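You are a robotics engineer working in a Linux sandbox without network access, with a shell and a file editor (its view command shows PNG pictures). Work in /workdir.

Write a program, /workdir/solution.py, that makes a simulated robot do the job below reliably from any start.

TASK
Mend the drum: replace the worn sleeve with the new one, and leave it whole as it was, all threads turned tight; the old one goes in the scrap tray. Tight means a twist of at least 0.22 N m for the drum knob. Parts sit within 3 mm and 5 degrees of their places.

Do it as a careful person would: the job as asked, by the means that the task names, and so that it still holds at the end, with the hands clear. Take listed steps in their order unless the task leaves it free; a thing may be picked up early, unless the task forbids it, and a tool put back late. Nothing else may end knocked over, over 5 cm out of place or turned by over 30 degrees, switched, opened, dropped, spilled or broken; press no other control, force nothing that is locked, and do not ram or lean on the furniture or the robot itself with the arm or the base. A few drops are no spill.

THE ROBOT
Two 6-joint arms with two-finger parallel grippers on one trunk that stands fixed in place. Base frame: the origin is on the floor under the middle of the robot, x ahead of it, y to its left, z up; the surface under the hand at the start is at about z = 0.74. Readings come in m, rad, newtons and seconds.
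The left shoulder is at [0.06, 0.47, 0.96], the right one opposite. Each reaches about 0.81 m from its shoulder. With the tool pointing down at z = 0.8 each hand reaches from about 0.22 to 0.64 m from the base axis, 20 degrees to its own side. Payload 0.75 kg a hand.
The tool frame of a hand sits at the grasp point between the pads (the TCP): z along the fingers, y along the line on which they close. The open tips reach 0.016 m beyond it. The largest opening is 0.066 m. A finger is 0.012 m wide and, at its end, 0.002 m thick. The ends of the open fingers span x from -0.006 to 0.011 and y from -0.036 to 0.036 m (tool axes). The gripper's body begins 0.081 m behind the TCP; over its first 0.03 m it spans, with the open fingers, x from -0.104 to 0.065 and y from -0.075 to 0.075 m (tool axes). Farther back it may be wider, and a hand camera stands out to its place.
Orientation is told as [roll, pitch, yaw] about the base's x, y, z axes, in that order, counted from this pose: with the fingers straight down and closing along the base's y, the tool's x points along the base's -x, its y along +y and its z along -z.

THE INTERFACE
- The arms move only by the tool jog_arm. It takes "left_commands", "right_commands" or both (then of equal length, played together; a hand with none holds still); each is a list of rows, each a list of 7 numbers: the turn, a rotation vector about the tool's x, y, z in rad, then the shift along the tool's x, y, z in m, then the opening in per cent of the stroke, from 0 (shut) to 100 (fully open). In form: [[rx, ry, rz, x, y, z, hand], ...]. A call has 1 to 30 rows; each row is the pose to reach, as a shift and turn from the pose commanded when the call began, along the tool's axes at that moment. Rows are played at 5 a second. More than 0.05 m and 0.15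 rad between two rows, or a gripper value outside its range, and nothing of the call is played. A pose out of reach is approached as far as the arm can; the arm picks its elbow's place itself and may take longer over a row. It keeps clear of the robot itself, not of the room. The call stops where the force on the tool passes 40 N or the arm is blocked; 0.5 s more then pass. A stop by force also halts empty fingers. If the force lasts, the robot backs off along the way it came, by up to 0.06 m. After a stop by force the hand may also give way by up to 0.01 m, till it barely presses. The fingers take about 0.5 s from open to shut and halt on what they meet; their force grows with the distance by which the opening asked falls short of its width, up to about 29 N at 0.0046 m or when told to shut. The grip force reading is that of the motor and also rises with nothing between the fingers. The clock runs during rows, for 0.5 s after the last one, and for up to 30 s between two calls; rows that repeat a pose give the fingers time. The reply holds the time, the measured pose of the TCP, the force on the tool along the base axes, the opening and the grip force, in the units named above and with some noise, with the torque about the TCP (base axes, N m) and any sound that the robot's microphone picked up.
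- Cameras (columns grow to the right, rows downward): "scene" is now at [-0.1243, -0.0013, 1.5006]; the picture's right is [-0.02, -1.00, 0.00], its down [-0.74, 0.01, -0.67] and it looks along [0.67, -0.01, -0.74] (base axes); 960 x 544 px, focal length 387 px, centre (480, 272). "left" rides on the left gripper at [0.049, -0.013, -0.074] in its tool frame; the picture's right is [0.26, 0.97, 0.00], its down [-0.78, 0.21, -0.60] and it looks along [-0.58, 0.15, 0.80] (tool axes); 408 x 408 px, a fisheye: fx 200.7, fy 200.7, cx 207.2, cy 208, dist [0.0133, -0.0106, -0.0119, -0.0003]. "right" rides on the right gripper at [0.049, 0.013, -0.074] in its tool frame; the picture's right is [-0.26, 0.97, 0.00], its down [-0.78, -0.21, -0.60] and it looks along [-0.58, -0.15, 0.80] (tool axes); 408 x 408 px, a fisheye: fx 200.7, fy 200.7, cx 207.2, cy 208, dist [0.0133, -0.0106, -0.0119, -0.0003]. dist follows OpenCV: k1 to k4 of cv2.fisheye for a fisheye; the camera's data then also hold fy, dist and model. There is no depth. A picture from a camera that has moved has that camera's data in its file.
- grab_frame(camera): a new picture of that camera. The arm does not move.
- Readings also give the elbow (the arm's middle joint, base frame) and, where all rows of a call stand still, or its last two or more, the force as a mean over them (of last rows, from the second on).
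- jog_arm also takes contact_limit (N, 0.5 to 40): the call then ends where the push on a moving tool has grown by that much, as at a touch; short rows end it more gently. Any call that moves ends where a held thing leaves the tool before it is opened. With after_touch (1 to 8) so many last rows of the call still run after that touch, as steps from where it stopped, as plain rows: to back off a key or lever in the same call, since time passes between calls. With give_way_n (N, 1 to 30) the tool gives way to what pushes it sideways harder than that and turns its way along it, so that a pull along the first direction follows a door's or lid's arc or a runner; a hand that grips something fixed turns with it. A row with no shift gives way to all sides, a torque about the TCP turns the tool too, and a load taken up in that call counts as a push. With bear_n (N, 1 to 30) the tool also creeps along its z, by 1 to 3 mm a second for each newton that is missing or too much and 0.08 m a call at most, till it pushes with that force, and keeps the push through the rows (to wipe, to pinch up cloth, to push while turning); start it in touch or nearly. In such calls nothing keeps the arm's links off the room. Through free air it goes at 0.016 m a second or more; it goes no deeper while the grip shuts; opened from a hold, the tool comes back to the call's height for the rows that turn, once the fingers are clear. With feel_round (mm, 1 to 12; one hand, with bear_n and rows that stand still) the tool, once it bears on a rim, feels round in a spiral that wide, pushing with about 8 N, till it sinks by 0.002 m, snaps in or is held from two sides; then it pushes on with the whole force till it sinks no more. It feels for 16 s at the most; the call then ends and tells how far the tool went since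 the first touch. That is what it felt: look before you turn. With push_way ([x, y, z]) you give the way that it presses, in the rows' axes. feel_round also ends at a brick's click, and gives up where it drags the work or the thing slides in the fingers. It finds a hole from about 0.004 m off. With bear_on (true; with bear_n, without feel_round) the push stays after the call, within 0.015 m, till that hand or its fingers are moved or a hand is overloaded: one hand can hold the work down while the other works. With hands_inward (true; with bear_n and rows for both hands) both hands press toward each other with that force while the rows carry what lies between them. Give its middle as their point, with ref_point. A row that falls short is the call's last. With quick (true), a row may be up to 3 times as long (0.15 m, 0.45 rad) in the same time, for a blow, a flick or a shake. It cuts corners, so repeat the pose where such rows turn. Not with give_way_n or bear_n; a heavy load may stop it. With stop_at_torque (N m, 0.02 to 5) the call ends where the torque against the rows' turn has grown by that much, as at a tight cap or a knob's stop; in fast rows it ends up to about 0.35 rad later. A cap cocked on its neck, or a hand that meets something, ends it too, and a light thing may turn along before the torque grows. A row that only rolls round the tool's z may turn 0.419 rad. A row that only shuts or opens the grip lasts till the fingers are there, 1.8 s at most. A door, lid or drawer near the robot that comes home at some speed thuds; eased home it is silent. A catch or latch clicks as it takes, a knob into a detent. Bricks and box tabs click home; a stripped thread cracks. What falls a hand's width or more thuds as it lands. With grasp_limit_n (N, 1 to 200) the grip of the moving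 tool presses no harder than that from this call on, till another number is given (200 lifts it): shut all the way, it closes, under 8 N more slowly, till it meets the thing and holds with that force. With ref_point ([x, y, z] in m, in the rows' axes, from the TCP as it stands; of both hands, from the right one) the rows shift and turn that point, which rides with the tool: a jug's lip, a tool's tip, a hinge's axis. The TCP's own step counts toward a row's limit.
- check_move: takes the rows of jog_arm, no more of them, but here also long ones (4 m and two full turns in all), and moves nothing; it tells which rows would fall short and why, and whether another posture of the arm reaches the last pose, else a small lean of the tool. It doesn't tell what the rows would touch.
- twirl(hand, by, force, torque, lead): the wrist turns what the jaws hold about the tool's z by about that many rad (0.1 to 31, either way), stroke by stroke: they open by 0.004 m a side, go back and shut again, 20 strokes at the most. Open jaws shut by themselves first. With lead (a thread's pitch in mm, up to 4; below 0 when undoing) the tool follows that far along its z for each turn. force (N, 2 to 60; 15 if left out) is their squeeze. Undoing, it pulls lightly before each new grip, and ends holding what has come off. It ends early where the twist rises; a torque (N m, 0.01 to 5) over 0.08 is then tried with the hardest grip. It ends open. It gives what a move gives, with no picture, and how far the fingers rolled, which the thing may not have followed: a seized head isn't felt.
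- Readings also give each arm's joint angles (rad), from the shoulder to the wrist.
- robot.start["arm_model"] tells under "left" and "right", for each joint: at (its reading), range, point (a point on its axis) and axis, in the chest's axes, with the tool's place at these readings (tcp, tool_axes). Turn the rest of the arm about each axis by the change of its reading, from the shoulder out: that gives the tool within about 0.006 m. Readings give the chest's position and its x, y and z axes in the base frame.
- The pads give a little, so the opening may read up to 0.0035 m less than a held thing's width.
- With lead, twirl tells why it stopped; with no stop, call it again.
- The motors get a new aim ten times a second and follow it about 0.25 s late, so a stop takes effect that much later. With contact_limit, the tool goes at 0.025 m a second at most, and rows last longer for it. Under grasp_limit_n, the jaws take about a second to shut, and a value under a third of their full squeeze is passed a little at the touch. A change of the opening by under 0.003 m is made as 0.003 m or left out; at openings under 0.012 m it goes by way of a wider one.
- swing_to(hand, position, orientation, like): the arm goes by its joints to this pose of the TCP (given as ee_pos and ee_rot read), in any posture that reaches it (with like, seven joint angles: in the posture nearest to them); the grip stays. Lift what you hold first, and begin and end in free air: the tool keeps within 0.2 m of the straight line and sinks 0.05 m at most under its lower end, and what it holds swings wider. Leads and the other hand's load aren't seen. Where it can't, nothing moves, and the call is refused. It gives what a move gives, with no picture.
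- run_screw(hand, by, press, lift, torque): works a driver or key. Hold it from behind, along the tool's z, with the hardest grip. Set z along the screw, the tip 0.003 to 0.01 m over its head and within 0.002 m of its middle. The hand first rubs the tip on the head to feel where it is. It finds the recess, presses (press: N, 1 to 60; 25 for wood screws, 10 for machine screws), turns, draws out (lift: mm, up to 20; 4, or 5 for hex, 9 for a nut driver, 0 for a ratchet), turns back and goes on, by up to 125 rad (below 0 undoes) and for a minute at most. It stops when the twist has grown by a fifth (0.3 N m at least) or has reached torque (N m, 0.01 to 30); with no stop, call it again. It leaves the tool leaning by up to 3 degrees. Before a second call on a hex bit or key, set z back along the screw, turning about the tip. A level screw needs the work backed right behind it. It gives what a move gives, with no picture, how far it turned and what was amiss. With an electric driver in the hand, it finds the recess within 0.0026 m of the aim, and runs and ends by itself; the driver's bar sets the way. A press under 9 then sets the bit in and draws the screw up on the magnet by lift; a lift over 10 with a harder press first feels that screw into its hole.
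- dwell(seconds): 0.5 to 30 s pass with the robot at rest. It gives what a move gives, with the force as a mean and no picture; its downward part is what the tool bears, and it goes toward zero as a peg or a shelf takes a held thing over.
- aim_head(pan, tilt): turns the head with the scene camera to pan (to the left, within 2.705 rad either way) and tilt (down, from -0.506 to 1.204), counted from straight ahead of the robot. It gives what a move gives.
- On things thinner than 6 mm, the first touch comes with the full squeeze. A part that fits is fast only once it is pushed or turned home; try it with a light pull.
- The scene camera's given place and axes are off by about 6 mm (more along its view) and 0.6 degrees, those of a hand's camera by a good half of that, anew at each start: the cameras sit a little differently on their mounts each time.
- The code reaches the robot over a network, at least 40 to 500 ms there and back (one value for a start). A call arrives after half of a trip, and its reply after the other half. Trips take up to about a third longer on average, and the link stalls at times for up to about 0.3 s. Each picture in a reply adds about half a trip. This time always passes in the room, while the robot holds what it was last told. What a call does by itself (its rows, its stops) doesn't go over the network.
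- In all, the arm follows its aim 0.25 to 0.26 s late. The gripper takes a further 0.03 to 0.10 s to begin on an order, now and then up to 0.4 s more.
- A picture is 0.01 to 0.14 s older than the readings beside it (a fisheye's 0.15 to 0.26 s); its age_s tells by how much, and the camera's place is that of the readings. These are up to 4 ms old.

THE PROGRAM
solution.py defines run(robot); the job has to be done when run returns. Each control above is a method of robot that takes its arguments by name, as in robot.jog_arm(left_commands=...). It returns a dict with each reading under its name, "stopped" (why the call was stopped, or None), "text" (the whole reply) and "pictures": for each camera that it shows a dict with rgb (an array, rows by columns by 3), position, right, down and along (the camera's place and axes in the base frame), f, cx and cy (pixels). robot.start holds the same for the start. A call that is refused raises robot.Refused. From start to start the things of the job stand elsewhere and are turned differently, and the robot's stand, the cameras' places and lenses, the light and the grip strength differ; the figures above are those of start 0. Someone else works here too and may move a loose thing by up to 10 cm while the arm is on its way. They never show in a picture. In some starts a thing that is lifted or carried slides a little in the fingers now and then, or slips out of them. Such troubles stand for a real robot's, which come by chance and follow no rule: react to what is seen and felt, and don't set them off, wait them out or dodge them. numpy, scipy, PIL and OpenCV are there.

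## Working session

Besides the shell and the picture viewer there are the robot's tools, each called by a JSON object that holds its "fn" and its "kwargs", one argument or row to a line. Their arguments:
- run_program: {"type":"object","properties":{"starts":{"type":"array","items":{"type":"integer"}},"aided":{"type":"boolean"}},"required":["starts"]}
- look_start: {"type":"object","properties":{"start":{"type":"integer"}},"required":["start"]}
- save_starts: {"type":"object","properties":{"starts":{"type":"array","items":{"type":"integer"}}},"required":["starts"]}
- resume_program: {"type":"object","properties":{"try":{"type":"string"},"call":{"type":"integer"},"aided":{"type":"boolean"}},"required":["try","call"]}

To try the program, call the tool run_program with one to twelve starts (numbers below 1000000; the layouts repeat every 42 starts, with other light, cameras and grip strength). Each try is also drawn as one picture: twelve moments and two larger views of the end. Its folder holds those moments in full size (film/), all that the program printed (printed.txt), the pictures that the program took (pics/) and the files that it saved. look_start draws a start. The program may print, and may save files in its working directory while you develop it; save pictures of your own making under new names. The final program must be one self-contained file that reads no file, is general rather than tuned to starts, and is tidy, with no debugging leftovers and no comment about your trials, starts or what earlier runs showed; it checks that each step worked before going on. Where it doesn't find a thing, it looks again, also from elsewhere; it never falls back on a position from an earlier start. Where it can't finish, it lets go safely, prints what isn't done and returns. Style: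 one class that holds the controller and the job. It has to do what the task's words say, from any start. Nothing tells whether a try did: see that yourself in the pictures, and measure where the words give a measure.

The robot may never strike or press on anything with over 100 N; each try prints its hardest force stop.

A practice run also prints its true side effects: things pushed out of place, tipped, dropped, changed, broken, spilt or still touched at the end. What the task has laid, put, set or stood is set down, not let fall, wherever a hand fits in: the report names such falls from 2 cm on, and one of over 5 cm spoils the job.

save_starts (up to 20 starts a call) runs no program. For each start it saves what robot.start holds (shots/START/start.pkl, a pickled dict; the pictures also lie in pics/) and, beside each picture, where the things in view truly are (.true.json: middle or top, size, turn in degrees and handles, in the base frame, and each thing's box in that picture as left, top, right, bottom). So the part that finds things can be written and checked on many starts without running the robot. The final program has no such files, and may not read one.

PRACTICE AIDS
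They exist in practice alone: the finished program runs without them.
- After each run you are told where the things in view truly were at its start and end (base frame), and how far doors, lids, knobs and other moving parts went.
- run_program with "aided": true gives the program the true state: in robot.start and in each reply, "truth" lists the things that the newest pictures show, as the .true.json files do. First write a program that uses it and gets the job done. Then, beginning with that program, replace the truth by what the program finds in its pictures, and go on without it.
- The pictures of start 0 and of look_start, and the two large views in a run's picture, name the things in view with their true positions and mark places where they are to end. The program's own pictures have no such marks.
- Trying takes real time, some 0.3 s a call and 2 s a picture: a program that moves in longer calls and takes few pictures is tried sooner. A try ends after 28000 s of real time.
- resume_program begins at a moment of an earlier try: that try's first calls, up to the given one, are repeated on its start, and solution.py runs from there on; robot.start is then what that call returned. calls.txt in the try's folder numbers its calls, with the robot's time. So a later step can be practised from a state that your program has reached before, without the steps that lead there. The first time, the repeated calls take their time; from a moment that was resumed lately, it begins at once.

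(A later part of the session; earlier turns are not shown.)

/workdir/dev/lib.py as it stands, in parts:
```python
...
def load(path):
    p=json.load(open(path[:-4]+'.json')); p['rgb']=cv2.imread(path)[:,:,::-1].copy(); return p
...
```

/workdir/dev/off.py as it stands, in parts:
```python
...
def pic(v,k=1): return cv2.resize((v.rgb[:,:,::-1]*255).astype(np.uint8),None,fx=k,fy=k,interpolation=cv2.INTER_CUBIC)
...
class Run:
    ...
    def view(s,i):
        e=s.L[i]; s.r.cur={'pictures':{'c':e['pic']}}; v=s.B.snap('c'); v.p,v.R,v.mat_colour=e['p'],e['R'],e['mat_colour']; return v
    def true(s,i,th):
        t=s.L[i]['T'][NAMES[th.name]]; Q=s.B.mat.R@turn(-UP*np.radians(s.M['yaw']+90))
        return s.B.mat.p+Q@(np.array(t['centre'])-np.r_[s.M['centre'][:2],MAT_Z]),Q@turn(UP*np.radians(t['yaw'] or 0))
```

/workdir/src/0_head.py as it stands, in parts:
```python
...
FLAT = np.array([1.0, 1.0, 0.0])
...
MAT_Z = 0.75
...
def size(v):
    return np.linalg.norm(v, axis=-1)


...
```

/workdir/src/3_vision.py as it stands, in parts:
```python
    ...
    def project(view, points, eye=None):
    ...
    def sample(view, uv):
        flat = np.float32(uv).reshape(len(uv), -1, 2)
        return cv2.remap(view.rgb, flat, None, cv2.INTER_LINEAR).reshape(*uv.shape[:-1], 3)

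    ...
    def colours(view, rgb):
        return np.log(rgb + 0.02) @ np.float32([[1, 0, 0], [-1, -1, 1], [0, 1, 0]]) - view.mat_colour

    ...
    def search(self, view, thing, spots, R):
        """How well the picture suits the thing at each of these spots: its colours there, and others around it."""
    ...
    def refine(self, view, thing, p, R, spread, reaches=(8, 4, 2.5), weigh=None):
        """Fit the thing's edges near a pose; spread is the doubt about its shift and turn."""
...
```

{"fn": "run_program", "kwargs": {
  "starts": [26,12,24,4,9,11,13,16,17,23,39,30],
  "aided": true
}}

```text
start 26: the program ran to its end; ended at 661 s after 537 calls; force stops 0; side effects: none; picture: runs/015_start26/film.png
truly, at the start (base frame, m): drum setting post middle [0.382, 0.078, 0.816], turned -81.0 degrees; wide steel flange middle [0.382, 0.078, 0.779], turned -81.0 degrees; new sleeve middle [0.251, 0.177, 0.769], turned -106.0 degrees; blue fine sleeve middle [0.382, 0.078, 0.839], turned -81.0 degrees; thick alloy flange middle [0.382, 0.078, 0.864], turned -81.0 degrees; drum knob middle [0.382, 0.078, 0.88], turned -81.0 degrees; worn sleeve middle [0.382, 0.078, 0.801], turned -81.0 degrees; scrap tray top [0.369, -0.149, 0.754], turned -93.0 degrees; scrap tray middle [0.369, -0.149, 0.764], turned -93.0 degrees; sanding drum parts board middle [0.323, 0.104, 0.745], turned -93.0 degrees; sanding drum leaflet middle [0.674, -0.085, 0.873], turned -98.0 degrees
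truly, at the end (base frame, m): drum setting post middle [0.386, 0.074, 0.816], turned -81.0 degrees; wide steel flange middle [0.386, 0.073, 0.779], turned -82.0 degrees; new sleeve middle [0.385, 0.074, 0.801], turned -101.0 degrees; blue fine sleeve middle [0.385, 0.074, 0.839], turned -83.0 degrees; thick alloy flange middle [0.386, 0.074, 0.863], turned -81.0 degrees; drum knob middle [0.386, 0.074, 0.88], turned -135.0 degrees; worn sleeve middle [0.367, -0.151, 0.773], turned -139.0 degrees; scrap tray top [0.369, -0.15, 0.754], turned -93.0 degrees

start 12: the program ran to its end; ended at 585 s after 483 calls; force stops 0; side effects: none; picture: runs/015_start12/film.png
truly, at the start (base frame, m): drum setting post middle [0.412, 0.203, 0.816], turned -135.0 degrees; wide steel flange middle [0.412, 0.203, 0.779], turned -135.0 degrees; new sleeve middle [0.398, 0.459, 0.769], turned 7.0 degrees; blue fine sleeve middle [0.412, 0.203, 0.839], turned -135.0 degrees; thick alloy flange middle [0.412, 0.203, 0.864], turned -135.0 degrees; drum knob middle [0.412, 0.203, 0.88], turned -135.0 degrees; worn sleeve middle [0.412, 0.203, 0.801], turned -135.0 degrees; scrap tray top [0.491, -0.063, 0.754], turned -91.0 degrees; scrap tray middle [0.491, -0.063, 0.764], turned -91.0 degrees; sanding drum parts board middle [0.437, 0.189, 0.745], turned -91.0 degrees
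truly, at the end (base frame, m): drum setting post middle [0.416, 0.2, 0.816], turned -136.0 degrees; wide steel flange middle [0.416, 0.2, 0.779], turned -136.0 degrees; new sleeve middle [0.416, 0.2, 0.801], turned -27.0 degrees; blue fine sleeve middle [0.416, 0.2, 0.839], turned -136.0 degrees; thick alloy flange middle [0.416, 0.2, 0.863], turned -141.0 degrees; drum knob middle [0.416, 0.2, 0.88], turned -77.0 degrees; worn sleeve middle [0.489, -0.062, 0.773], turned -172.0 degrees; scrap tray top [0.491, -0.063, 0.754], turned -91.0 degrees

start 24: the program ran to its end; ended at 1337 s after 692 calls; force stops 0; side effects: none; picture: runs/015_start24/film.png
truly, at the start (base frame, m): drum setting post middle [0.478, 0.08, 0.816], turned -34.0 degrees; wide steel flange middle [0.478, 0.08, 0.779], turned -34.0 degrees; new sleeve middle [0.573, 0.242, 0.769], turned -31.0 degrees; blue fine sleeve middle [0.478, 0.08, 0.839], turned -34.0 degrees; thick alloy flange middle [0.478, 0.08, 0.864], turned -34.0 degrees; drum knob middle [0.478, 0.08, 0.88], turned -34.0 degrees; worn sleeve middle [0.478, 0.08, 0.801], turned -34.0 degrees; scrap tray top [0.523, -0.142, 0.754], turned -91.0 degrees; scrap tray middle [0.523, -0.142, 0.764], turned -91.0 degrees; sanding drum parts board middle [0.468, 0.109, 0.745], turned -91.0 degrees
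truly, at the end (base frame, m): drum setting post middle [0.486, 0.074, 0.816], turned -35.0 degrees; wide steel flange middle [0.486, 0.074, 0.779], turned -35.0 degrees; new sleeve middle [0.486, 0.075, 0.801], turned -57.0 degrees; blue fine sleeve middle [0.486, 0.075, 0.839], turned -35.0 degrees; thick alloy flange middle [0.486, 0.074, 0.863], turned -33.0 degrees; drum knob middle [0.486, 0.074, 0.88], turned -14.0 degrees; worn sleeve middle [0.522, -0.141, 0.773], turned -54.0 degrees; scrap tray top [0.523, -0.142, 0.754], turned -91.0 degrees
TROUBLE 635 LookupError('the hand did not get to its place')

start 4: the program ran to its end; ended at 586 s after 479 calls; force stops 0; side effects: none; picture: runs/015_start4/film.png
truly, at the start (base frame, m): drum setting post middle [0.428, 0.126, 0.816], turned -141.0 degrees; wide steel flange middle [0.428, 0.126, 0.779], turned -141.0 degrees; new sleeve middle [0.41, 0.282, 0.769], turned -74.0 degrees; blue fine sleeve middle [0.428, 0.126, 0.839], turned -141.0 degrees; thick alloy flange middle [0.428, 0.126, 0.864], turned -141.0 degrees; drum knob middle [0.428, 0.126, 0.88], turned -141.0 degrees; worn sleeve middle [0.428, 0.126, 0.801], turned -141.0 degrees; scrap tray top [0.42, -0.049, 0.754], turned -93.0 degrees; sanding drum parts board middle [0.372, 0.204, 0.745], turned -93.0 degrees; scrap tray middle [0.42, -0.049, 0.764], turned -93.0 degrees
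truly, at the end (base frame, m): drum setting post middle [0.432, 0.122, 0.816], turned -141.0 degrees; wide steel flange middle [0.432, 0.122, 0.779], turned -141.0 degrees; new sleeve middle [0.432, 0.122, 0.801], turned -89.0 degrees; blue fine sleeve middle [0.432, 0.122, 0.839], turned -142.0 degrees; thick alloy flange middle [0.432, 0.123, 0.863], turned -139.0 degrees; drum knob middle [0.432, 0.122, 0.88], turned 172.0 degrees; worn sleeve middle [0.421, -0.048, 0.773], turned -155.0 degrees; scrap tray top [0.42, -0.049, 0.754], turned -93.0 degrees; sanding drum parts board middle [0.373, 0.203, 0.745], turned -93.0 degrees

start 9: the program ran to its end; ended at 482 s after 336 calls; force stops 0; side effects: none; picture: runs/015_start9/film.png
truly, at the start (base frame, m): drum setting post middle [0.336, 0.125, 0.816], turned -47.0 degrees; wide steel flange middle [0.336, 0.125, 0.779], turned -47.0 degrees; new sleeve middle [0.361, 0.293, 0.769], turned 34.0 degrees; blue fine sleeve middle [0.336, 0.125, 0.839], turned -47.0 degrees; thick alloy flange middle [0.336, 0.125, 0.864], turned -47.0 degrees; drum knob middle [0.336, 0.125, 0.88], turned -47.0 degrees; worn sleeve middle [0.336, 0.125, 0.801], turned -47.0 degrees; scrap tray top [0.432, -0.191, 0.754], turned -92.0 degrees; sanding drum parts board middle [0.382, 0.061, 0.745], turned -92.0 degrees; scrap tray middle [0.432, -0.191, 0.764], turned -92.0 degrees
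truly, at the end (base frame, m): drum setting post middle [0.337, 0.124, 0.816], turned -47.0 degrees; wide steel flange middle [0.336, 0.123, 0.779], turned -46.0 degrees; new sleeve middle [0.336, 0.123, 0.801], turned 3.0 degrees; blue fine sleeve middle [0.336, 0.123, 0.839], turned -44.0 degrees; thick alloy flange middle [0.337, 0.123, 0.864], turned -46.0 degrees; drum knob middle [0.269, 0.247, 0.761], turned -169.0 degrees; worn sleeve middle [0.431, -0.192, 0.773], turned -74.0 degrees; scrap tray top [0.432, -0.191, 0.754], turned -92.0 degrees; sanding drum parts board middle [0.382, 0.061, 0.745], turned -92.0 degrees; scrap tray middle [0.432, -0.191, 0.764], turned -92.0 degrees; blue work t-shirt middle [0.712, 0.329, 0.784], its own corners (two of the hem, then the upper outer ends) [[0.618, 0.321, 0.743], [0.722, 0.347, 0.742], [0.631, 0.201, 0.752], [0.643, 0.389, 0.741]], the middle of its top edge [0.822, 0.297, 0.745], 12% lying open
TROUBLE 237 LookupError('the new sleeve is not where it was')
le "solution.py", line 913, in bring
    arm, lean, spot = self.plan(thing, goal)
                      ~~~~~~~~~^^^^^^^^^^^^^
  File "solution.py", line 753, in plan
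    raise RuntimeError(f"there is no way within reach for the {thing.name}")
RuntimeError: there is no way within reach for the knob

start 11: the program ran to its end; ended at 713 s after 527 calls; force stops 0; side effects: none; picture: runs/015_start11/film.png
truly, at the start (base frame, m): drum setting post middle [0.343, 0.173, 0.816], turned -99.0 degrees; wide steel flange middle [0.343, 0.173, 0.779], turned -99.0 degrees; new sleeve middle [0.503, 0.31, 0.769], turned 15.0 degrees; blue fine sleeve middle [0.343, 0.173, 0.839], turned -99.0 degrees; thick alloy flange middle [0.343, 0.173, 0.864], turned -99.0 degrees; drum knob middle [0.343, 0.173, 0.88], turned -99.0 degrees; worn sleeve middle [0.343, 0.173, 0.801], turned -99.0 degrees; scrap tray top [0.459, -0.076, 0.754], turned -88.0 degrees; scrap tray middle [0.459, -0.076, 0.764], turned -88.0 degrees; sanding drum parts board middle [0.391, 0.173, 0.745], turned -88.0 degrees; blue work t-shirt middle [0.712, 0.429, 0.784], its own corners (two of the hem, then the upper outer ends) [[0.618, 0.421, 0.743], [0.722, 0.447, 0.742], [0.631, 0.301, 0.752], [0.643, 0.489, 0.741]], the middle of its top edge [0.822, 0.397, 0.745], 12% lying open
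truly, at the end (base frame, m): drum setting post middle [0.347, 0.169, 0.816], turned -99.0 degrees; wide steel flange middle [0.347, 0.169, 0.779], turned -100.0 degrees; new sleeve middle [0.348, 0.169, 0.801], turned -13.0 degrees; blue fine sleeve middle [0.348, 0.17, 0.839], turned -102.0 degrees; thick alloy flange middle [0.347, 0.169, 0.863], turned -94.0 degrees; drum knob middle [0.347, 0.169, 0.88], turned -22.0 degrees; worn sleeve middle [0.459, -0.074, 0.773], turned -135.0 degrees; scrap tray top [0.459, -0.076, 0.754], turned -88.0 degrees

start 13: the program ran to its end; ended at 628 s after 515 calls; force stops 0; side effects: none; picture: runs/015_start13/film.png
truly, at the start (base frame, m): drum setting post middle [0.32, 0.268, 0.816], turned -147.0 degrees; wide steel flange middle [0.32, 0.268, 0.779], turned -147.0 degrees; new sleeve middle [0.381, 0.489, 0.769], turned -94.0 degrees; blue fine sleeve middle [0.32, 0.268, 0.839], turned -147.0 degrees; thick alloy flange middle [0.32, 0.268, 0.864], turned -147.0 degrees; drum knob middle [0.32, 0.268, 0.88], turned -147.0 degrees; worn sleeve middle [0.32, 0.268, 0.801], turned -147.0 degrees; scrap tray top [0.43, -0.038, 0.754], turned -88.0 degrees
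truly, at the end (base frame, m): drum setting post middle [0.324, 0.265, 0.816], turned -147.0 degrees; wide steel flange middle [0.324, 0.265, 0.779], turned -146.0 degrees; new sleeve middle [0.324, 0.265, 0.801], turned -136.0 degrees; blue fine sleeve middle [0.324, 0.266, 0.839], turned -147.0 degrees; thick alloy flange middle [0.325, 0.265, 0.863], turned -144.0 degrees; drum knob middle [0.324, 0.265, 0.88], turned -80.0 degrees; worn sleeve middle [0.428, -0.037, 0.773], turned 120.0 degrees; scrap tray top [0.43, -0.039, 0.754], turned -88.0 degrees; sanding drum parts board middle [0.361, 0.208, 0.745], turned -88.0 degrees; blue work t-shirt middle [0.662, 0.48, 0.784], its own corners (two of the hem, then the upper outer ends) [[0.568, 0.472, 0.743], [0.672, 0.498, 0.742], [0.581, 0.351, 0.752], [0.593, 0.539, 0.741]], the middle of its top edge [0.772, 0.448, 0.745], 12% lying open

start 16: the program ran to its end; ended at 462 s after 316 calls; force stops 0; side effects: none; picture: runs/015_start16/film.png
truly, at the start (base frame, m): drum setting post middle [0.388, 0.088, 0.816], turned -108.0 degrees; wide steel flange middle [0.388, 0.088, 0.779], turned -108.0 degrees; new sleeve middle [0.552, 0.071, 0.769], turned -57.0 degrees; blue fine sleeve middle [0.388, 0.088, 0.839], turned -108.0 degrees; thick alloy flange middle [0.388, 0.088, 0.864], turned -108.0 degrees; drum knob middle [0.388, 0.088, 0.88], turned -108.0 degrees; worn sleeve middle [0.388, 0.088, 0.801], turned -108.0 degrees; scrap tray top [0.483, -0.184, 0.754], turned -91.0 degrees; sanding drum parts board middle [0.428, 0.067, 0.745], turned -91.0 degrees; scrap tray middle [0.483, -0.184, 0.764], turned -91.0 degrees
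truly, at the end (base frame, m): drum setting post middle [0.389, 0.087, 0.816], turned -108.0 degrees; wide steel flange middle [0.389, 0.086, 0.779], turned -108.0 degrees; rubber drum core middle [0.39, 0.087, 0.82], turned -108.0 degrees; new sleeve middle [0.39, 0.087, 0.801], turned -84.0 degrees; blue fine sleeve middle [0.323, 0.207, 0.769], turned -51.0 degrees; thick alloy flange middle [0.324, 0.207, 0.793], turned -50.0 degrees; drum knob middle [0.324, 0.207, 0.766], turned 171.0 degrees; worn sleeve middle [0.483, -0.187, 0.773], turned 162.0 degrees; scrap tray top [0.483, -0.184, 0.754], turned -91.0 degrees; scrap tray middle [0.483, -0.184, 0.764], turned -91.0 degrees
TROUBLE 143 LookupError('the flange slipped out of the fingers')
TROUBLE 173 LookupError('the blue sleeve is not where it was')
TROUBLE 309 LookupError('the blue sleeve is not where it was')
ution.py", line 913, in bring
    arm, lean, spot = self.plan(thing, goal)
                      ~~~~~~~~~^^^^^^^^^^^^^
  File "solution.py", line 753, in plan
    raise RuntimeError(f"there is no way within reach for the {thing.name}")
RuntimeError: there is no way within reach for the blue sleeve

start 17: the program ran to its end; ended at 879 s after 556 calls; force stops 0; side effects: none; picture: runs/015_start17/film.png
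truly, at the start (base frame, m): drum setting post middle [0.412, 0.284, 0.816], turned -95.0 degrees; wide steel flange middle [0.412, 0.284, 0.779], turned -95.0 degrees; new sleeve middle [0.446, 0.147, 0.769], turned 108.0 degrees; blue fine sleeve middle [0.412, 0.284, 0.839], turned -95.0 degrees; thick alloy flange middle [0.412, 0.284, 0.864], turned -95.0 degrees; drum knob middle [0.412, 0.284, 0.88], turned -95.0 degrees; worn sleeve middle [0.412, 0.284, 0.801], turned -95.0 degrees; scrap tray top [0.495, -0.034, 0.754], turned -93.0 degrees; scrap tray middle [0.495, -0.034, 0.764], turned -93.0 degrees; sanding drum parts board middle [0.449, 0.219, 0.745], turned -93.0 degrees
truly, at the end (base frame, m): drum setting post middle [0.414, 0.282, 0.816], turned -97.0 degrees; wide steel flange middle [0.415, 0.282, 0.779], turned -97.0 degrees; new sleeve middle [0.414, 0.282, 0.801], turned 119.0 degrees; blue fine sleeve middle [0.415, 0.283, 0.839], turned -95.0 degrees; thick alloy flange middle [0.414, 0.282, 0.863], turned -105.0 degrees; drum knob middle [0.414, 0.282, 0.88], turned -20.0 degrees; worn sleeve middle [0.492, -0.034, 0.773], turned -138.0 degrees; scrap tray top [0.495, -0.034, 0.754], turned -93.0 degrees; sanding drum parts board middle [0.45, 0.218, 0.745], turned -93.0 degrees

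start 23: the program ran to its end; ended at 774 s after 530 calls; force stops 0; side effects: none; picture: runs/015_start23/film.png
truly, at the start (base frame, m): drum setting post middle [0.35, 0.005, 0.816], turned -131.0 degrees; wide steel flange middle [0.35, 0.005, 0.779], turned -131.0 degrees; new sleeve middle [0.43, 0.236, 0.769], turned 156.0 degrees; blue fine sleeve middle [0.35, 0.005, 0.839], turned -131.0 degrees; thick alloy flange middle [0.35, 0.005, 0.864], turned -131.0 degrees; drum knob middle [0.35, 0.005, 0.88], turned -131.0 degrees; worn sleeve middle [0.35, 0.005, 0.801], turned -131.0 degrees; scrap tray top [0.41, -0.249, 0.754], turned -92.0 degrees; sanding drum parts board middle [0.36, 0.004, 0.745], turned -92.0 degrees; scrap tray middle [0.41, -0.249, 0.764], turned -92.0 degrees
truly, at the end (base frame, m): drum setting post middle [0.351, 0.003, 0.816], turned -131.0 degrees; wide steel flange middle [0.351, 0.003, 0.779], turned -131.0 degrees; new sleeve middle [0.351, 0.003, 0.801], turned 130.0 degrees; blue fine sleeve middle [0.351, 0.004, 0.839], turned -132.0 degrees; thick alloy flange middle [0.351, 0.003, 0.863], turned -126.0 degrees; drum knob middle [0.351, 0.003, 0.88], turned -23.0 degrees; worn sleeve middle [0.409, -0.248, 0.773], turned 156.0 degrees; scrap tray top [0.41, -0.249, 0.754], turned -92.0 degrees; scrap tray middle [0.41, -0.249, 0.764], turned -92.0 degrees

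start 39: the program ran to its end; ended at 290 s after 222 calls; force stops 0; side effects: none; picture: runs/015_start39/film.png
truly, at the start (base frame, m): drum setting post middle [0.457, -0.066, 0.816], turned -111.0 degrees; wide steel flange middle [0.457, -0.066, 0.779], turned -111.0 degrees; new sleeve middle [0.526, 0.264, 0.769], turned -118.0 degrees; blue fine sleeve middle [0.457, -0.066, 0.839], turned -111.0 degrees; thick alloy flange middle [0.457, -0.066, 0.864], turned -111.0 degrees; drum knob middle [0.457, -0.066, 0.88], turned -111.0 degrees; worn sleeve middle [0.457, -0.066, 0.801], turned -111.0 degrees; scrap tray top [0.502, -0.23, 0.754], turned -91.0 degrees; sanding drum parts board middle [0.447, 0.021, 0.745], turned -91.0 degrees; scrap tray middle [0.502, -0.23, 0.764], turned -91.0 degrees
truly, at the end (base frame, m): drum setting post middle [0.458, -0.067, 0.816], turned -110.0 degrees; wide steel flange middle [0.458, -0.067, 0.779], turned -110.0 degrees; rubber drum core middle [0.458, -0.067, 0.82], turned -109.0 degrees; new sleeve middle [0.526, 0.264, 0.769], turned -118.0 degrees; blue fine sleeve middle [0.344, 0.002, 0.769], turned -99.0 degrees; thick alloy flange middle [0.323, -0.095, 0.755], turned -118.0 degrees; drum knob middle [0.359, -0.179, 0.761], turned 103.0 degrees; worn sleeve middle [0.502, -0.229, 0.773], turned -125.0 degrees; scrap tray top [0.502, -0.23, 0.754], turned -91.0 degrees; scrap tray middle [0.502, -0.23, 0.764], turned -91.0 degrees; sanding drum parts board middle [0.447, 0.021, 0.745], turned -91.0 degrees; sanding drum leaflet middle [0.772, -0.146, 0.873], turned -95.0 degrees
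TROUBLE 161 LookupError('the flange is not where it was')
lution.py", line 913, in bring
    arm, lean, spot = self.plan(thing, goal)
                      ~~~~~~~~~^^^^^^^^^^^^^
  File "solution.py", line 753, in plan
    raise RuntimeError(f"there is no way within reach for the {thing.name}")
RuntimeError: there is no way within reach for the new sleeve

start 30: the program ran to its end; ended at 655 s after 526 calls; force stops 0; side effects: none; picture: runs/015_start30/film.png
truly, at the start (base frame, m): drum setting post middle [0.466, 0.155, 0.816], turned -108.0 degrees; wide steel flange middle [0.466, 0.155, 0.779], turned -108.0 degrees; new sleeve middle [0.603, 0.177, 0.769], turned -132.0 degrees; blue fine sleeve middle [0.466, 0.155, 0.839], turned -108.0 degrees; thick alloy flange middle [0.466, 0.155, 0.864], turned -108.0 degrees; drum knob middle [0.466, 0.155, 0.88], turned -108.0 degrees; worn sleeve middle [0.466, 0.155, 0.801], turned -108.0 degrees; scrap tray top [0.55, -0.129, 0.754], turned -87.0 degrees; sanding drum parts board middle [0.476, 0.117, 0.745], turned -87.0 degrees; scrap tray middle [0.55, -0.129, 0.764], turned -87.0 degrees
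truly, at the end (base frame, m): drum setting post middle [0.467, 0.154, 0.816], turned -109.0 degrees; wide steel flange middle [0.467, 0.154, 0.779], turned -110.0 degrees; new sleeve middle [0.466, 0.154, 0.801], turned -124.0 degrees; blue fine sleeve middle [0.466, 0.154, 0.839], turned -117.0 degrees; thick alloy flange middle [0.466, 0.154, 0.863], turned -112.0 degrees; drum knob middle [0.467, 0.154, 0.88], turned -1.0 degrees; worn sleeve middle [0.547, -0.126, 0.773], turned -149.0 degrees; scrap tray top [0.55, -0.129, 0.754], turned -87.0 degrees
```

```bash
cd /workdir; show(){ awk -v a=$2 -v b=$3 '$1+0>=a && $1+0<=b' runs/015_start$1/notes.txt | cut -c1-${4:-175} | grep -v '^ '; }; show 16 120 180 260; echo; show 9 228 250; echo; show 39 150 175
```

```text
120 t184 down [315.  199.5 772.9] [-0.4  0.9] roll 0.905 w 0.0352 Fz 10.9 Tz 0.03 load-post [-61.5 121.4 759.8]
124 t188   pic19 m0.63 knob [315.3 199.8 759.4] q0.52 true [0.328, 0.209, 0.761] -175.0 0
126 t190 PLAN flange mat left 0.0 [0.397 0.22  0.755]
130 t197   pic21 m0.60 post [377.   77.  759.4] q0.74 true [0.389, 0.087, 0.816] -108.0 0
133 t199   pic22 m0.56 post [377.   77.4 759.7] q0.71 true [0.389, 0.087, 0.816] -108.0 0
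137 t203   pic23 m0.46 post [377.   77.8 760.3] q0.74 true [0.389, 0.087, 0.816] -108.0 0
139 t206 gripped flange [378.4  75.8 875.9] [-0.  0.] roll 0.000 w 0.0529 Fz 6.5 Tz -0.03
142 t209   pic24 m0.60 flange [376.6  78.  897.8] q0.09 true [0.389, 0.087, 0.864] -107.0 0 held [ 2.5  0.  11.6] [ 0. -0.]
143 t210 HEARD ['stopped in row 1 (left hand): the held thing left the tool; the commanded pose is now the measured one'] [9.9, -12.2, 3.8]
143 t210 TROUBLE LookupError('the flange slipped out of the fingers') ['attempt', 'bring', 'set_down', 'travel', 'fly', 'follow', 'send', 'play']
144 t210 TRUTH post [0.389, 0.087, 0.816] -108.0 0; scrap tray [0.483, -0.184, 0.764] -91.0 0; knob [0.328, 0.209, 0.761] -175.0 0; flange [0.389, 0.087, 0.864] -107.0 0; blue sleeve [0.39, 0.086, 0.839] -108.0 0; worn sleeve [0.39, 0.086, 0.801] -108.0 0; new
148 t219   pic25 m0.80 post [382.6  79.2 756.7] q0.85 true [0.389, 0.087, 0.816] -108.0 0
148 t219   pic25 m0.80 scrap tray [ 474.  -191.9  766.1] q0.93 true [0.483, -0.184, 0.764] -91.0 0
148 t219   pic25 m0.80 knob [ 418.  -196.8  759.8] q0.48 true [0.328, 0.209, 0.761] -175.0 0
148 t219   pic25 m0.80 flange [ 463.5 -234.   755.5] q0.38 true [0.389, 0.087, 0.864] -107.0 0
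148 t219   pic25 m0.80 new sleeve [544.6  62.6 766.5] q0.76 true [0.552, 0.071, 0.769] -57.0 0
150 t222 PLAN blue sleeve mat left 0.0 [0.316 0.201 0.769]
153 t228   pic27 m0.63 post [377.1  76.9 759.7] q0.76 true [0.389, 0.087, 0.816] -108.0 0
156 t230   pic28 m0.56 post [377.   77.5 760. ] q0.74 true [0.389, 0.087, 0.816] -108.0 0
160 t235   pic29 m0.43 post [377.1  77.9 760.4] q0.68 true [0.389, 0.087, 0.816] -108.0 0
162 t238 gripped blue sleeve [378.4  75.7 849.7] [ 0.1 -0.1] roll -0.005 w 0.0495 Fz 4.0 Tz -0.1
165 t242   pic30 m0.44 blue sleeve [375.7  77.  913.3] q0.25 true [0.389, 0.086, 0.912] -108.0 0 held [ 2.5  0.  10.3] [-0.1  0.1]
168 t248   pic31 m0.63 blue sleeve [320.8 201.7 779.3] q0.20 true [0.332, 0.21, 0.791] -52.0 2 held [ 2.5  0.  10.3] [-0.1  0.1]
169 t250 down [315.2 199.  778.1] [ 0.1 -0.1] roll 0.900 w 0.0499 Fz 11.6 Tz -0.1 load-post [-64.3 120.9 767.8]
173 t254   pic32 m0.67 blue sleeve [310.8 198.4 768.9] q0.18 true [0.323, 0.207, 0.769] -51.0 0
173 t254 TROUBLE LookupError('the blue sleeve is not where it was') ['attempt', 'bring', 'set_down', 'locate']
174 t254 TRUTH post [0.389, 0.087, 0.816] -108.0 0; scrap tray [0.483, -0.184, 0.764] -91.0 0; knob [0.324, 0.207, 0.766] 171.0 50; flange [0.324, 0.207, 0.793] -50.0 0; blue sleeve [0.323, 0.207, 0.769] -51.0 0; worn sleeve [0.39, 0.086, 0.801] -108.0 0; new 
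178 t262   pic33 m0.80 post [382.4  79.2 757.2] q0.85 true [0.389, 0.087, 0.816] -108.0 0
178 t262   pic33 m0.80 scrap tray [ 474.1 -191.9  765.9] q0.92 true [0.483, -0.184, 0.764] -91.0 0
178 t262   pic33 m0.80 knob [450.9  80.8 764.6] q0.44 true [0.324, 0.207, 0.766] 171.0 50
178 t262   pic33 m0.80 flange [460.9  90.3 753.9] q0.77 true [0.324, 0.207, 0.793] -50.0 0
178 t262   pic33 m0.80 blue sleeve [315.9 200.4 768.2] q0.36 true [0.323, 0.207, 0.769] -51.0 0
178 t262   pic33 m0.80 new sleeve [544.4  62.8 766.4] q0.74 true [0.552, 0.071, 0.769] -57.0 0
180 t265 PLAN worn sleeve tray left 0.15 [ 0.312 -0.039  0.769]

229 t340 PLAN new sleeve post left 0.0 None
234 t352   pic49 m0.47 new sleeve [355.2 291.9 768.8] q0.88 true [0.361, 0.293, 0.769] 34.0 0
237 t354   pic50 m0.49 new sleeve [435.4 334.  765.5] q0.30 true [0.439, 0.332, 0.769] 34.0 0
237 t354 TROUBLE LookupError('the new sleeve is not where it was') ['attempt', 'bring', 'pick', 'close_in', 'locate']
238 t354 TRUTH post [0.337, 0.124, 0.816] -47.0 0; scrap tray [0.432, -0.191, 0.764] -92.0 0; knob [0.269, 0.247, 0.761] -169.0 0; flange [0.43, 0.241, 0.755] -27.0 0; blue sl
242 t361   pic51 m0.58 post [329.6 123.8 759. ] q0.85 true [0.337, 0.124, 0.816] -47.0 0
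242 t361   pic51 m0.58 scrap tray [ 425.5 -192.1  768.1] q0.90 true [0.432, -0.191, 0.764] -92.0 0
242 t361   pic51 m0.58 knob [ 432.4 -212.7  761.8] q0.37 true [0.269, 0.247, 0.761] -169.0 0
242 t361   pic51 m0.58 flange [421.7 241.3 756.9] q1.00 true [0.43, 0.241, 0.755] -27.0 0
242 t361   pic51 m0.58 blue sleeve [283.  346.2 767.7] q0.58 true [0.291, 0.345, 0.769] -22.0 0
242 t361   pic51 m0.58 new sleeve [433.8 334.6 766.9] q0.57 true [0.439, 0.332, 0.769] 34.0 0
244 t364 PLAN new sleeve post left 0.0 None
247 t370   pic53 m0.63 new sleeve [433.3 332.5 768.7] q0.95 true [0.439, 0.332, 0.769] 34.0 0
250 t372   pic54 m0.56 new sleeve [433.6 332.5 768.2] q0.90 true [0.439, 0.332, 0.769] 34.0 0

150 t200 gripped flange [465.4 -67.  879.3] [6.1 6.5] roll -0.001 w 0.0528 Fz 2.9 Tz 0.0
153 t202   pic24 m0.34 flange [464.5 -68.5 899.8] q0.78 true [0.458, -0.067, 0.899] -110.0 0 held [ 3.8 -0.2 15. ] [-8.4  0.1]
156 t207   pic25 m0.21 flange [325.2 -99.1 774.1] q0.94 true [0.32, -0.096, 0.773] -118.0 0 held [ 4.5 -0.2 13.7] [-9.1 -0.7]
157 t209 down [328.9 -96.9 770.3] [7.4 5.2] roll -0.296 w 0.0528 Fz 11.3 Tz 0.0 load-post [-137.2  -29.5  756.1]
161 t212   pic26 m0.22 flange [420.9 -62.6 755. ] q0.22 true [0.323, -0.095, 0.755] -118.0 0
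161 t212 TROUBLE LookupError('the flange is not where it was') ['attempt', 'bring', 'set_down', 'locate']
162 t212 TRUTH post [0.458, -0.067, 0.816] -110.0 0; scrap tray [0.502, -0.23, 0.764] -91.0 0; knob [0.359, -0.179, 0.761] 103.0 0; flange [0.323, -0.095, 0.755] -118.0 0; blu
166 t220   pic27 m0.78 post [468.6 -69.  757.7] q0.81 true [0.458, -0.067, 0.816] -110.0 0
166 t220   pic27 m0.78 scrap tray [ 511.5 -231.5  765. ] q0.92 true [0.502, -0.23, 0.764] -91.0 0
166 t220   pic27 m0.78 knob [ 368.2 -181.4  761.6] q0.90 true [0.359, -0.179, 0.761] 103.0 0
166 t220   pic27 m0.78 flange [331.7 -97.8 754.7] q1.00 true [0.323, -0.095, 0.755] -118.0 0
166 t220   pic27 m0.78 new sleeve [532.7 263.2 766.5] q0.70 true [0.526, 0.264, 0.769] -118.0 0
168 t223 PLAN blue sleeve mat right 0.15 [0.349 0.002 0.769]
171 t229   pic29 m0.56 post [464.2 -69.4 760.2] q0.82 true [0.458, -0.067, 0.816] -110.0 0
174 t232   pic30 m0.50 post [464.  -69.4 760.5] q0.81 true [0.458, -0.067, 0.816] -110.0 0
```

```bash
cd /workdir && cat > /tmp/v1.py <<'E'
import pickle,cv2,numpy as np
def g(r,i): return pickle.load(open(f'runs/{r}/log.pkl','rb'))['log'][i]['pic']['rgb'][:,:,::-1]
a=[cv2.resize(g(r,i)[230:390,310:610],None,fx=2.72,fy=2.72,interpolation=cv2.INTER_CUBIC) for r,i in (('015_start16',25),('015_start9',51))]
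b=[g(r,i) for r,i in (('015_start16',24),('015_start9',50),('015_start39',26),('015_start16',19))]
cv2.imwrite('v/z.png',np.vstack([np.hstack(a),np.hstack(b)]))
E
python /tmp/v1.py; grep PLAN runs/015_start39/notes.txt; grep -B8 -A3 TROUBLE runs/015_start24/notes.txt | cut -c1-150
```

```text
137 t185 PLAN flange mat right 0.15 [ 0.328 -0.098  0.755]
168 t223 PLAN blue sleeve mat right 0.15 [0.349 0.002 0.769]
193 t254 PLAN worn sleeve tray right 0.15 None
599 t1178   pic105 m0.35 post [478.2  83.7 759.8] q0.82 true [0.483, 0.076, 0.816] -34.0 0
599 t1178   pic105 m0.35 knob [478.   83.4 882.3] q0.90 true [0.483, 0.076, 0.882] 14.0 0
610 t1197 screw 1.9 [479.9  87.  894.4] [ -3.8 -25. ] roll -0.996 w 0.0352 Fz 6.3 Tz 0.23
614 t1203   pic106 m0.34 post [479.1  83.2 759.8] q0.79 true [0.484, 0.076, 0.816] -35.0 0
614 t1203   pic106 m0.34 knob [478.6  83.3 881.5] q0.91 true [0.484, 0.076, 0.881] -100.0 0
626 t1222 screw 1.2 [480.3  85.7 895.9] [ -5.7 -25. ] roll -1.070 w 0.0352 Fz 8.8 Tz 0.24
630 t1230   pic107 m0.33 post [479.2  82.7 759.7] q0.78 true [0.484, 0.075, 0.816] -35.0 0
630 t1230   pic107 m0.33 knob [478.7  82.3 881.5] q0.89 true [0.484, 0.075, 0.881] -165.0 0
635 t1238 TROUBLE LookupError('the hand did not get to its place') ['attempt', 'screw', 'seize_knob', 'settle']
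636 t1238 TRUTH post [0.484, 0.075, 0.816] -35.0 0; scrap tray [0.523, -0.142, 0.764] -91.0 0; knob [0.484, 0.075, 0.881] -165.0 0; flange [0.485, 0.0
641 t1248   pic108 m0.62 post [483.9  83.3 756.7] q0.81 true [0.484, 0.075, 0.816] -35.0 0
641 t1248   pic108 m0.62 scrap tray [ 519.3 -134.3  766. ] q0.79 true [0.523, -0.142, 0.764] -91.0 0
```

View /workdir/v/z.png

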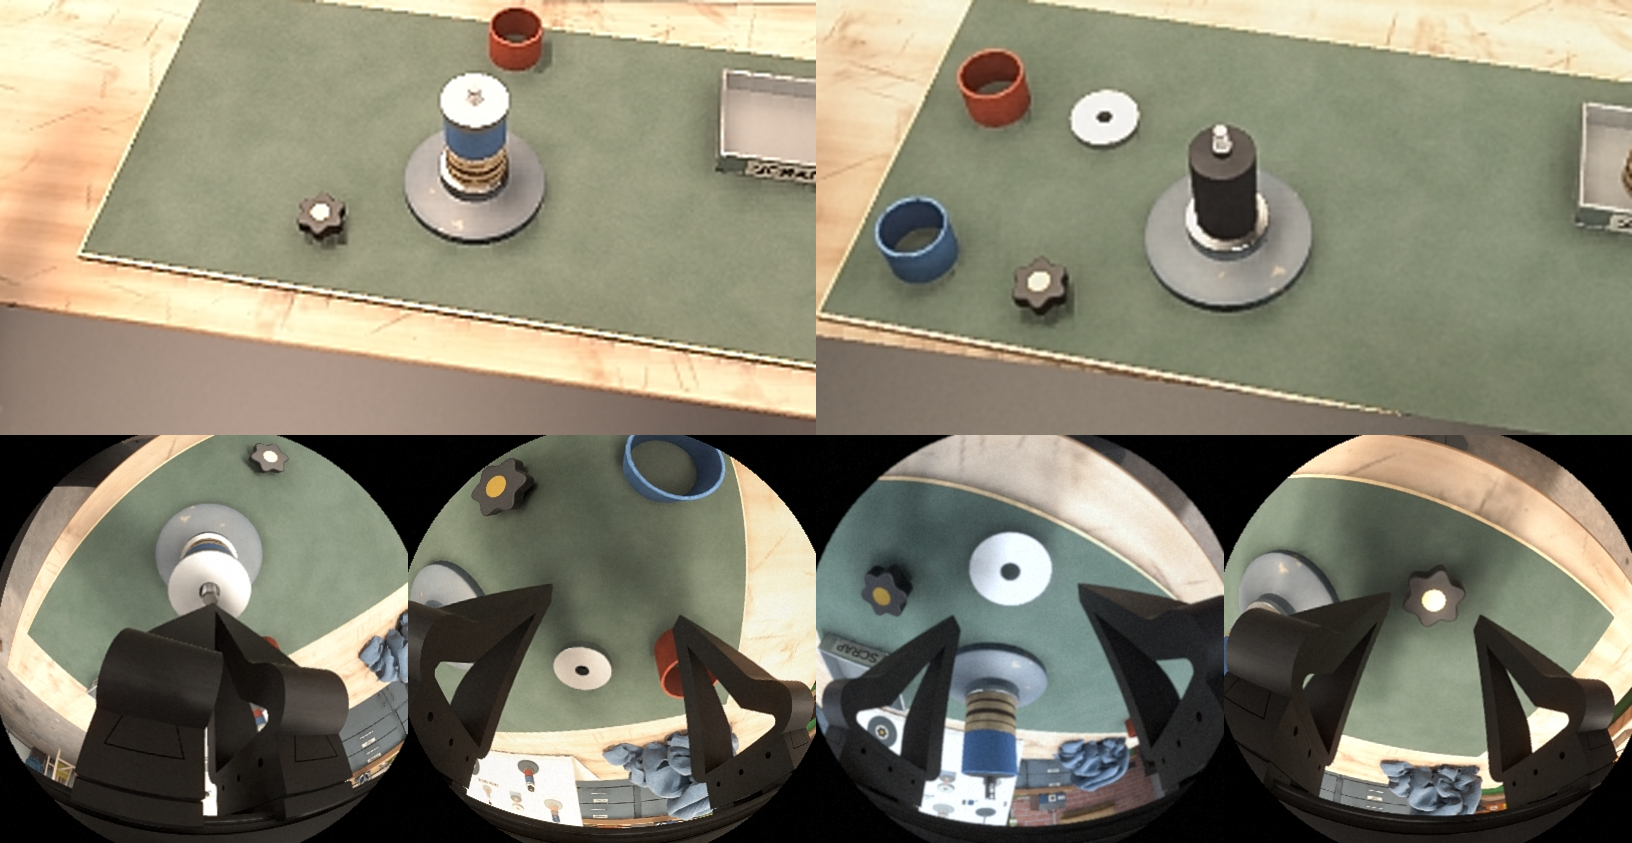

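```bash
cd /workdir && cat > /tmp/ds.py <<'E'
# dataset: (view, things' states) from logged runs
exec(open('/workdir/dev/off.py').read())
import re,sys
def events(name):
    ev={}
    for l in open(f'/workdir/runs/{name}/notes.txt'):
        m=re.search(r'pic(\d+) m([\d.]+) ([a-z ]+) \[([^\]]*)\] q([\d.]+)',l)
        if m: ev.setdefault(int(m[1]),{})[m[3]]=(np.array(m[4].split(),float)/1e3,float(m[5]),'held' in l)
    return ev
def settruth(r,i):
    B=r.B
    if r.M is None: r.M=next((e['T']['sanding drum parts board'] for e in r.L if 'sanding drum parts board' in e['T']),None)
    for th in B.things:
        th.p,th.R=r.true(i,th)
    B.post.p[2]=0.76
    for th in B.things[2:]:
        th.place='post' if size((th.p-B.post.p)*FLAT)<0.01 else 'tray' if size((th.p-B.tray.p)*FLAT)<0.05 and th.p[2]<0.78 else 'mat' if abs(th.p[2]-MAT_Z-th.half)<0.002 else 'hand'
E
cat > /tmp/c1.py <<'E'
exec(open('/tmp/ds.py').read())
S={}
for f in sorted(glob.glob('runs/01[45]*')):
    name=f[5:]; r=Run(name); B=r.B; ev=events(name)
    if name=='014_start26': continue
    for i in range(3,len(r.L)):
        scene='dist' not in r.L[i]['pic']
        try: settruth(r,i)
        except Exception as e: print(name,i,e); break
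        v=r.view(i)
        for th in B.things:
            if scene and th.place=='mat':
                ft=B.refine(v,th,th.p,th.R,[.004,.004,.001,0,0,.05],(3,2,2),weigh=lambda a,b:1.0); p,R=ft.p,ft.R
            elif not scene and th.name in ev.get(i,{}) and size(ev[i][th.name][0]-th.p)<0.012: p,R=ev[i][th.name][0],th.R
            else: continue
            for k,(pts,t) in enumerate(th.patches):
                rgb=np.median(B.sample(v,B.project(v,p+pts@R.T)),0)
                S.setdefault((th.name,k,t,scene),[]).append(np.r_[B.colours(v,rgb),rgb.min(),rgb.max()])
pickle.dump(S,open('/tmp/S.pkl','wb'))
for k in sorted(S):
    a=np.array(S[k]); g=a[:,4]>0.96; print(k,len(a),'clipped %.2f'%g.mean())
    for m in (~g,g):
        if m.sum()>3: print('    ',*[np.percentile(a[m,j],[1,10,50,90,99]) for j in range(4)])
E
timeout 550 python /tmp/c1.py
```

```text
014_start7 3 'scrap tray'
015_start13 3 'scrap tray'
('blue sleeve', 0, 'blue', False) 145 clipped 0.01
     [-0.25 -0.22 -0.17 -0.09  0.15] [0.09 0.36 0.4  0.47 0.51] [-1.09 -0.94 -0.71 -0.44 -0.31] [0.13 0.14 0.19 0.26 0.36]
('blue sleeve', 0, 'blue', True) 71 clipped 0.00
     [-0.24 -0.18 -0.13  0.05  0.11] [0.11 0.14 0.36 0.39 0.42] [-0.95 -0.71 -0.45 -0.22 -0.18] [0.16 0.2  0.25 0.4  0.47]
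('flange', 0, 'grey', False) 147 clipped 0.11
     [0.08 0.12 0.14 0.16 0.17] [0.06 0.08 0.09 0.1  0.16] [-0.03  0.03  0.21  0.55  0.68] [0.41 0.5  0.59 0.79 0.92]
     [0.05 0.05 0.08 0.12 0.12] [0.08 0.1  0.12 0.15 0.16] [0.31 0.48 0.57 0.67 0.69] [0.83 0.85 0.93 0.99 1.  ]
('flange', 0, 'grey', True) 96 clipped 0.29
     [0.03 0.06 0.11 0.14 0.16] [0.07 0.08 0.11 0.16 0.18] [-1.08  0.11  0.51  0.65  0.75] [0.17 0.54 0.81 0.93 0.95]
     [0.04 0.04 0.08 0.11 0.11] [0.11 0.11 0.13 0.19 0.19] [0.28 0.3  0.5  0.73 0.74] [0.9  0.95 0.97 0.98 0.98]
('knob', 0, 'dark', False) 522 clipped 0.00
     [0.11 0.13 0.14 0.17 0.22] [0.05 0.08 0.1  0.12 0.14] [-1.23 -1.08 -0.78 -0.54 -0.38] [0.11 0.16 0.22 0.29 0.36]
('knob', 0, 'dark', True) 129 clipped 0.00
     [0.07 0.08 0.1  0.14 0.19] [-0.    0.02  0.05  0.08  0.09] [-1.08 -0.88 -0.42 -0.29 -0.21] [0.13 0.18 0.29 0.37 0.47]
('knob', 1, 'yellow', False) 522 clipped 0.08
     [0.25 0.3  0.34 0.41 0.46] [-0.77 -0.68 -0.61 -0.54 -0.47] [-0.94 -0.58 -0.04  0.34  0.57] [0.07 0.11 0.23 0.36 0.44]
     [0.02 0.04 0.11 0.29 0.3 ] [-0.63 -0.56 -0.23  0.06  0.14] [0.15 0.3  0.56 0.64 0.71] [0.33 0.37 0.67 0.91 0.99]
('knob', 1, 'yellow', True) 129 clipped 0.35
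     [0.06 0.07 0.21 0.32 0.36] [-0.48 -0.45 -0.33  0.06  0.09] [-1.57 -0.58  0.21  0.61  0.69] [0.09 0.17 0.37 0.68 0.84]
     [0.01 0.05 0.14 0.2  0.25] [-0.4  -0.39 -0.35  0.05  0.13] [0.27 0.31 0.48 0.64 0.67] [0.47 0.5  0.56 0.89 0.92]
('new sleeve', 0, 'red', False) 123 clipped 0.00
     [0.16 0.67 0.79 0.84 0.86] [-0.2  -0.16 -0.11 -0.01  0.12] [-1.39 -1.22 -0.99 -0.77 -0.63] [0.08 0.1  0.13 0.17 0.2 ]
('new sleeve', 0, 'red', True) 107 clipped 0.00
     [0.16 0.23 0.63 0.71 0.74] [-0.16 -0.12 -0.08  0.05  0.08] [-1.13 -0.91 -0.71 -0.49 -0.38] [0.12 0.15 0.2  0.27 0.3 ]
('post', 0, 'grey', False) 658 clipped 0.00
     [0.04 0.06 0.08 0.1  0.16] [0.1  0.12 0.14 0.16 0.19] [-0.21 -0.1   0.09  0.23  0.3 ] [0.39 0.45 0.54 0.64 0.71]
('post', 0, 'grey', True) 155 clipped 0.00
     [0.03 0.06 0.07 0.08 0.14] [0.09 0.12 0.14 0.16 0.2 ] [-0.7  -0.06  0.08  0.16  0.19] [0.24 0.46 0.54 0.64 0.77]
('post', 1, 'dark', False) 658 clipped 0.02
     [-0.17  0.12  0.15  0.28  0.84] [-0.52 -0.2   0.09  0.12  0.38] [-1.26 -0.83 -0.27  0.19  0.53] [0.1  0.19 0.31 0.58 0.88]
     [0.06 0.06 0.1  0.15 0.15] [0.06 0.09 0.11 0.15 0.17] [0.47 0.48 0.56 0.64 0.66] [0.8  0.89 0.93 0.97 0.99]
('post', 1, 'dark', True) 155 clipped 0.06
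     [-0.26  0.11  0.14  0.16  0.18] [0.05 0.08 0.1  0.17 0.45] [-0.94 -0.83 -0.41  0.27  0.63] [0.17 0.2  0.33 0.63 0.91]
     [0.   0.   0.05 0.11 0.12] [0.1  0.1  0.15 0.17 0.2 ] [0.3  0.31 0.48 0.64 0.64] [0.9  0.93 0.97 0.99 0.99]
('scrap tray', 0, 'grey', False) 16 clipped 0.00
     [0.1  0.11 0.14 0.16 0.2 ] [0.   0.05 0.08 0.1  0.1 ] [-0.01  0.04  0.14  0.21  0.3 ] [0.44 0.47 0.55 0.66 0.68]
('scrap tray', 0, 'grey', True) 155 clipped 0.00
     [0.06 0.08 0.11 0.13 0.16] [0.01 0.07 0.09 0.11 0.12] [-0.68 -0.06  0.18  0.3   0.37] [0.24 0.42 0.59 0.72 0.86]
('worn sleeve', 0, 'tan', False) 121 clipped 0.00
     [0.18 0.21 0.26 0.29 0.3 ] [-0.18 -0.16 -0.14 -0.07 -0.05] [-0.69 -0.53 -0.31 -0.07  0.16] [0.18 0.22 0.29 0.38 0.44]
('worn sleeve', 0, 'tan', True) 11 clipped 0.00
     [0.14 0.18 0.21 0.23 0.24] [-0.12 -0.11 -0.08 -0.04  0.01] [-0.76 -0.71 -0.38 -0.24 -0.1 ] [0.15 0.19 0.28 0.32 0.38]
```

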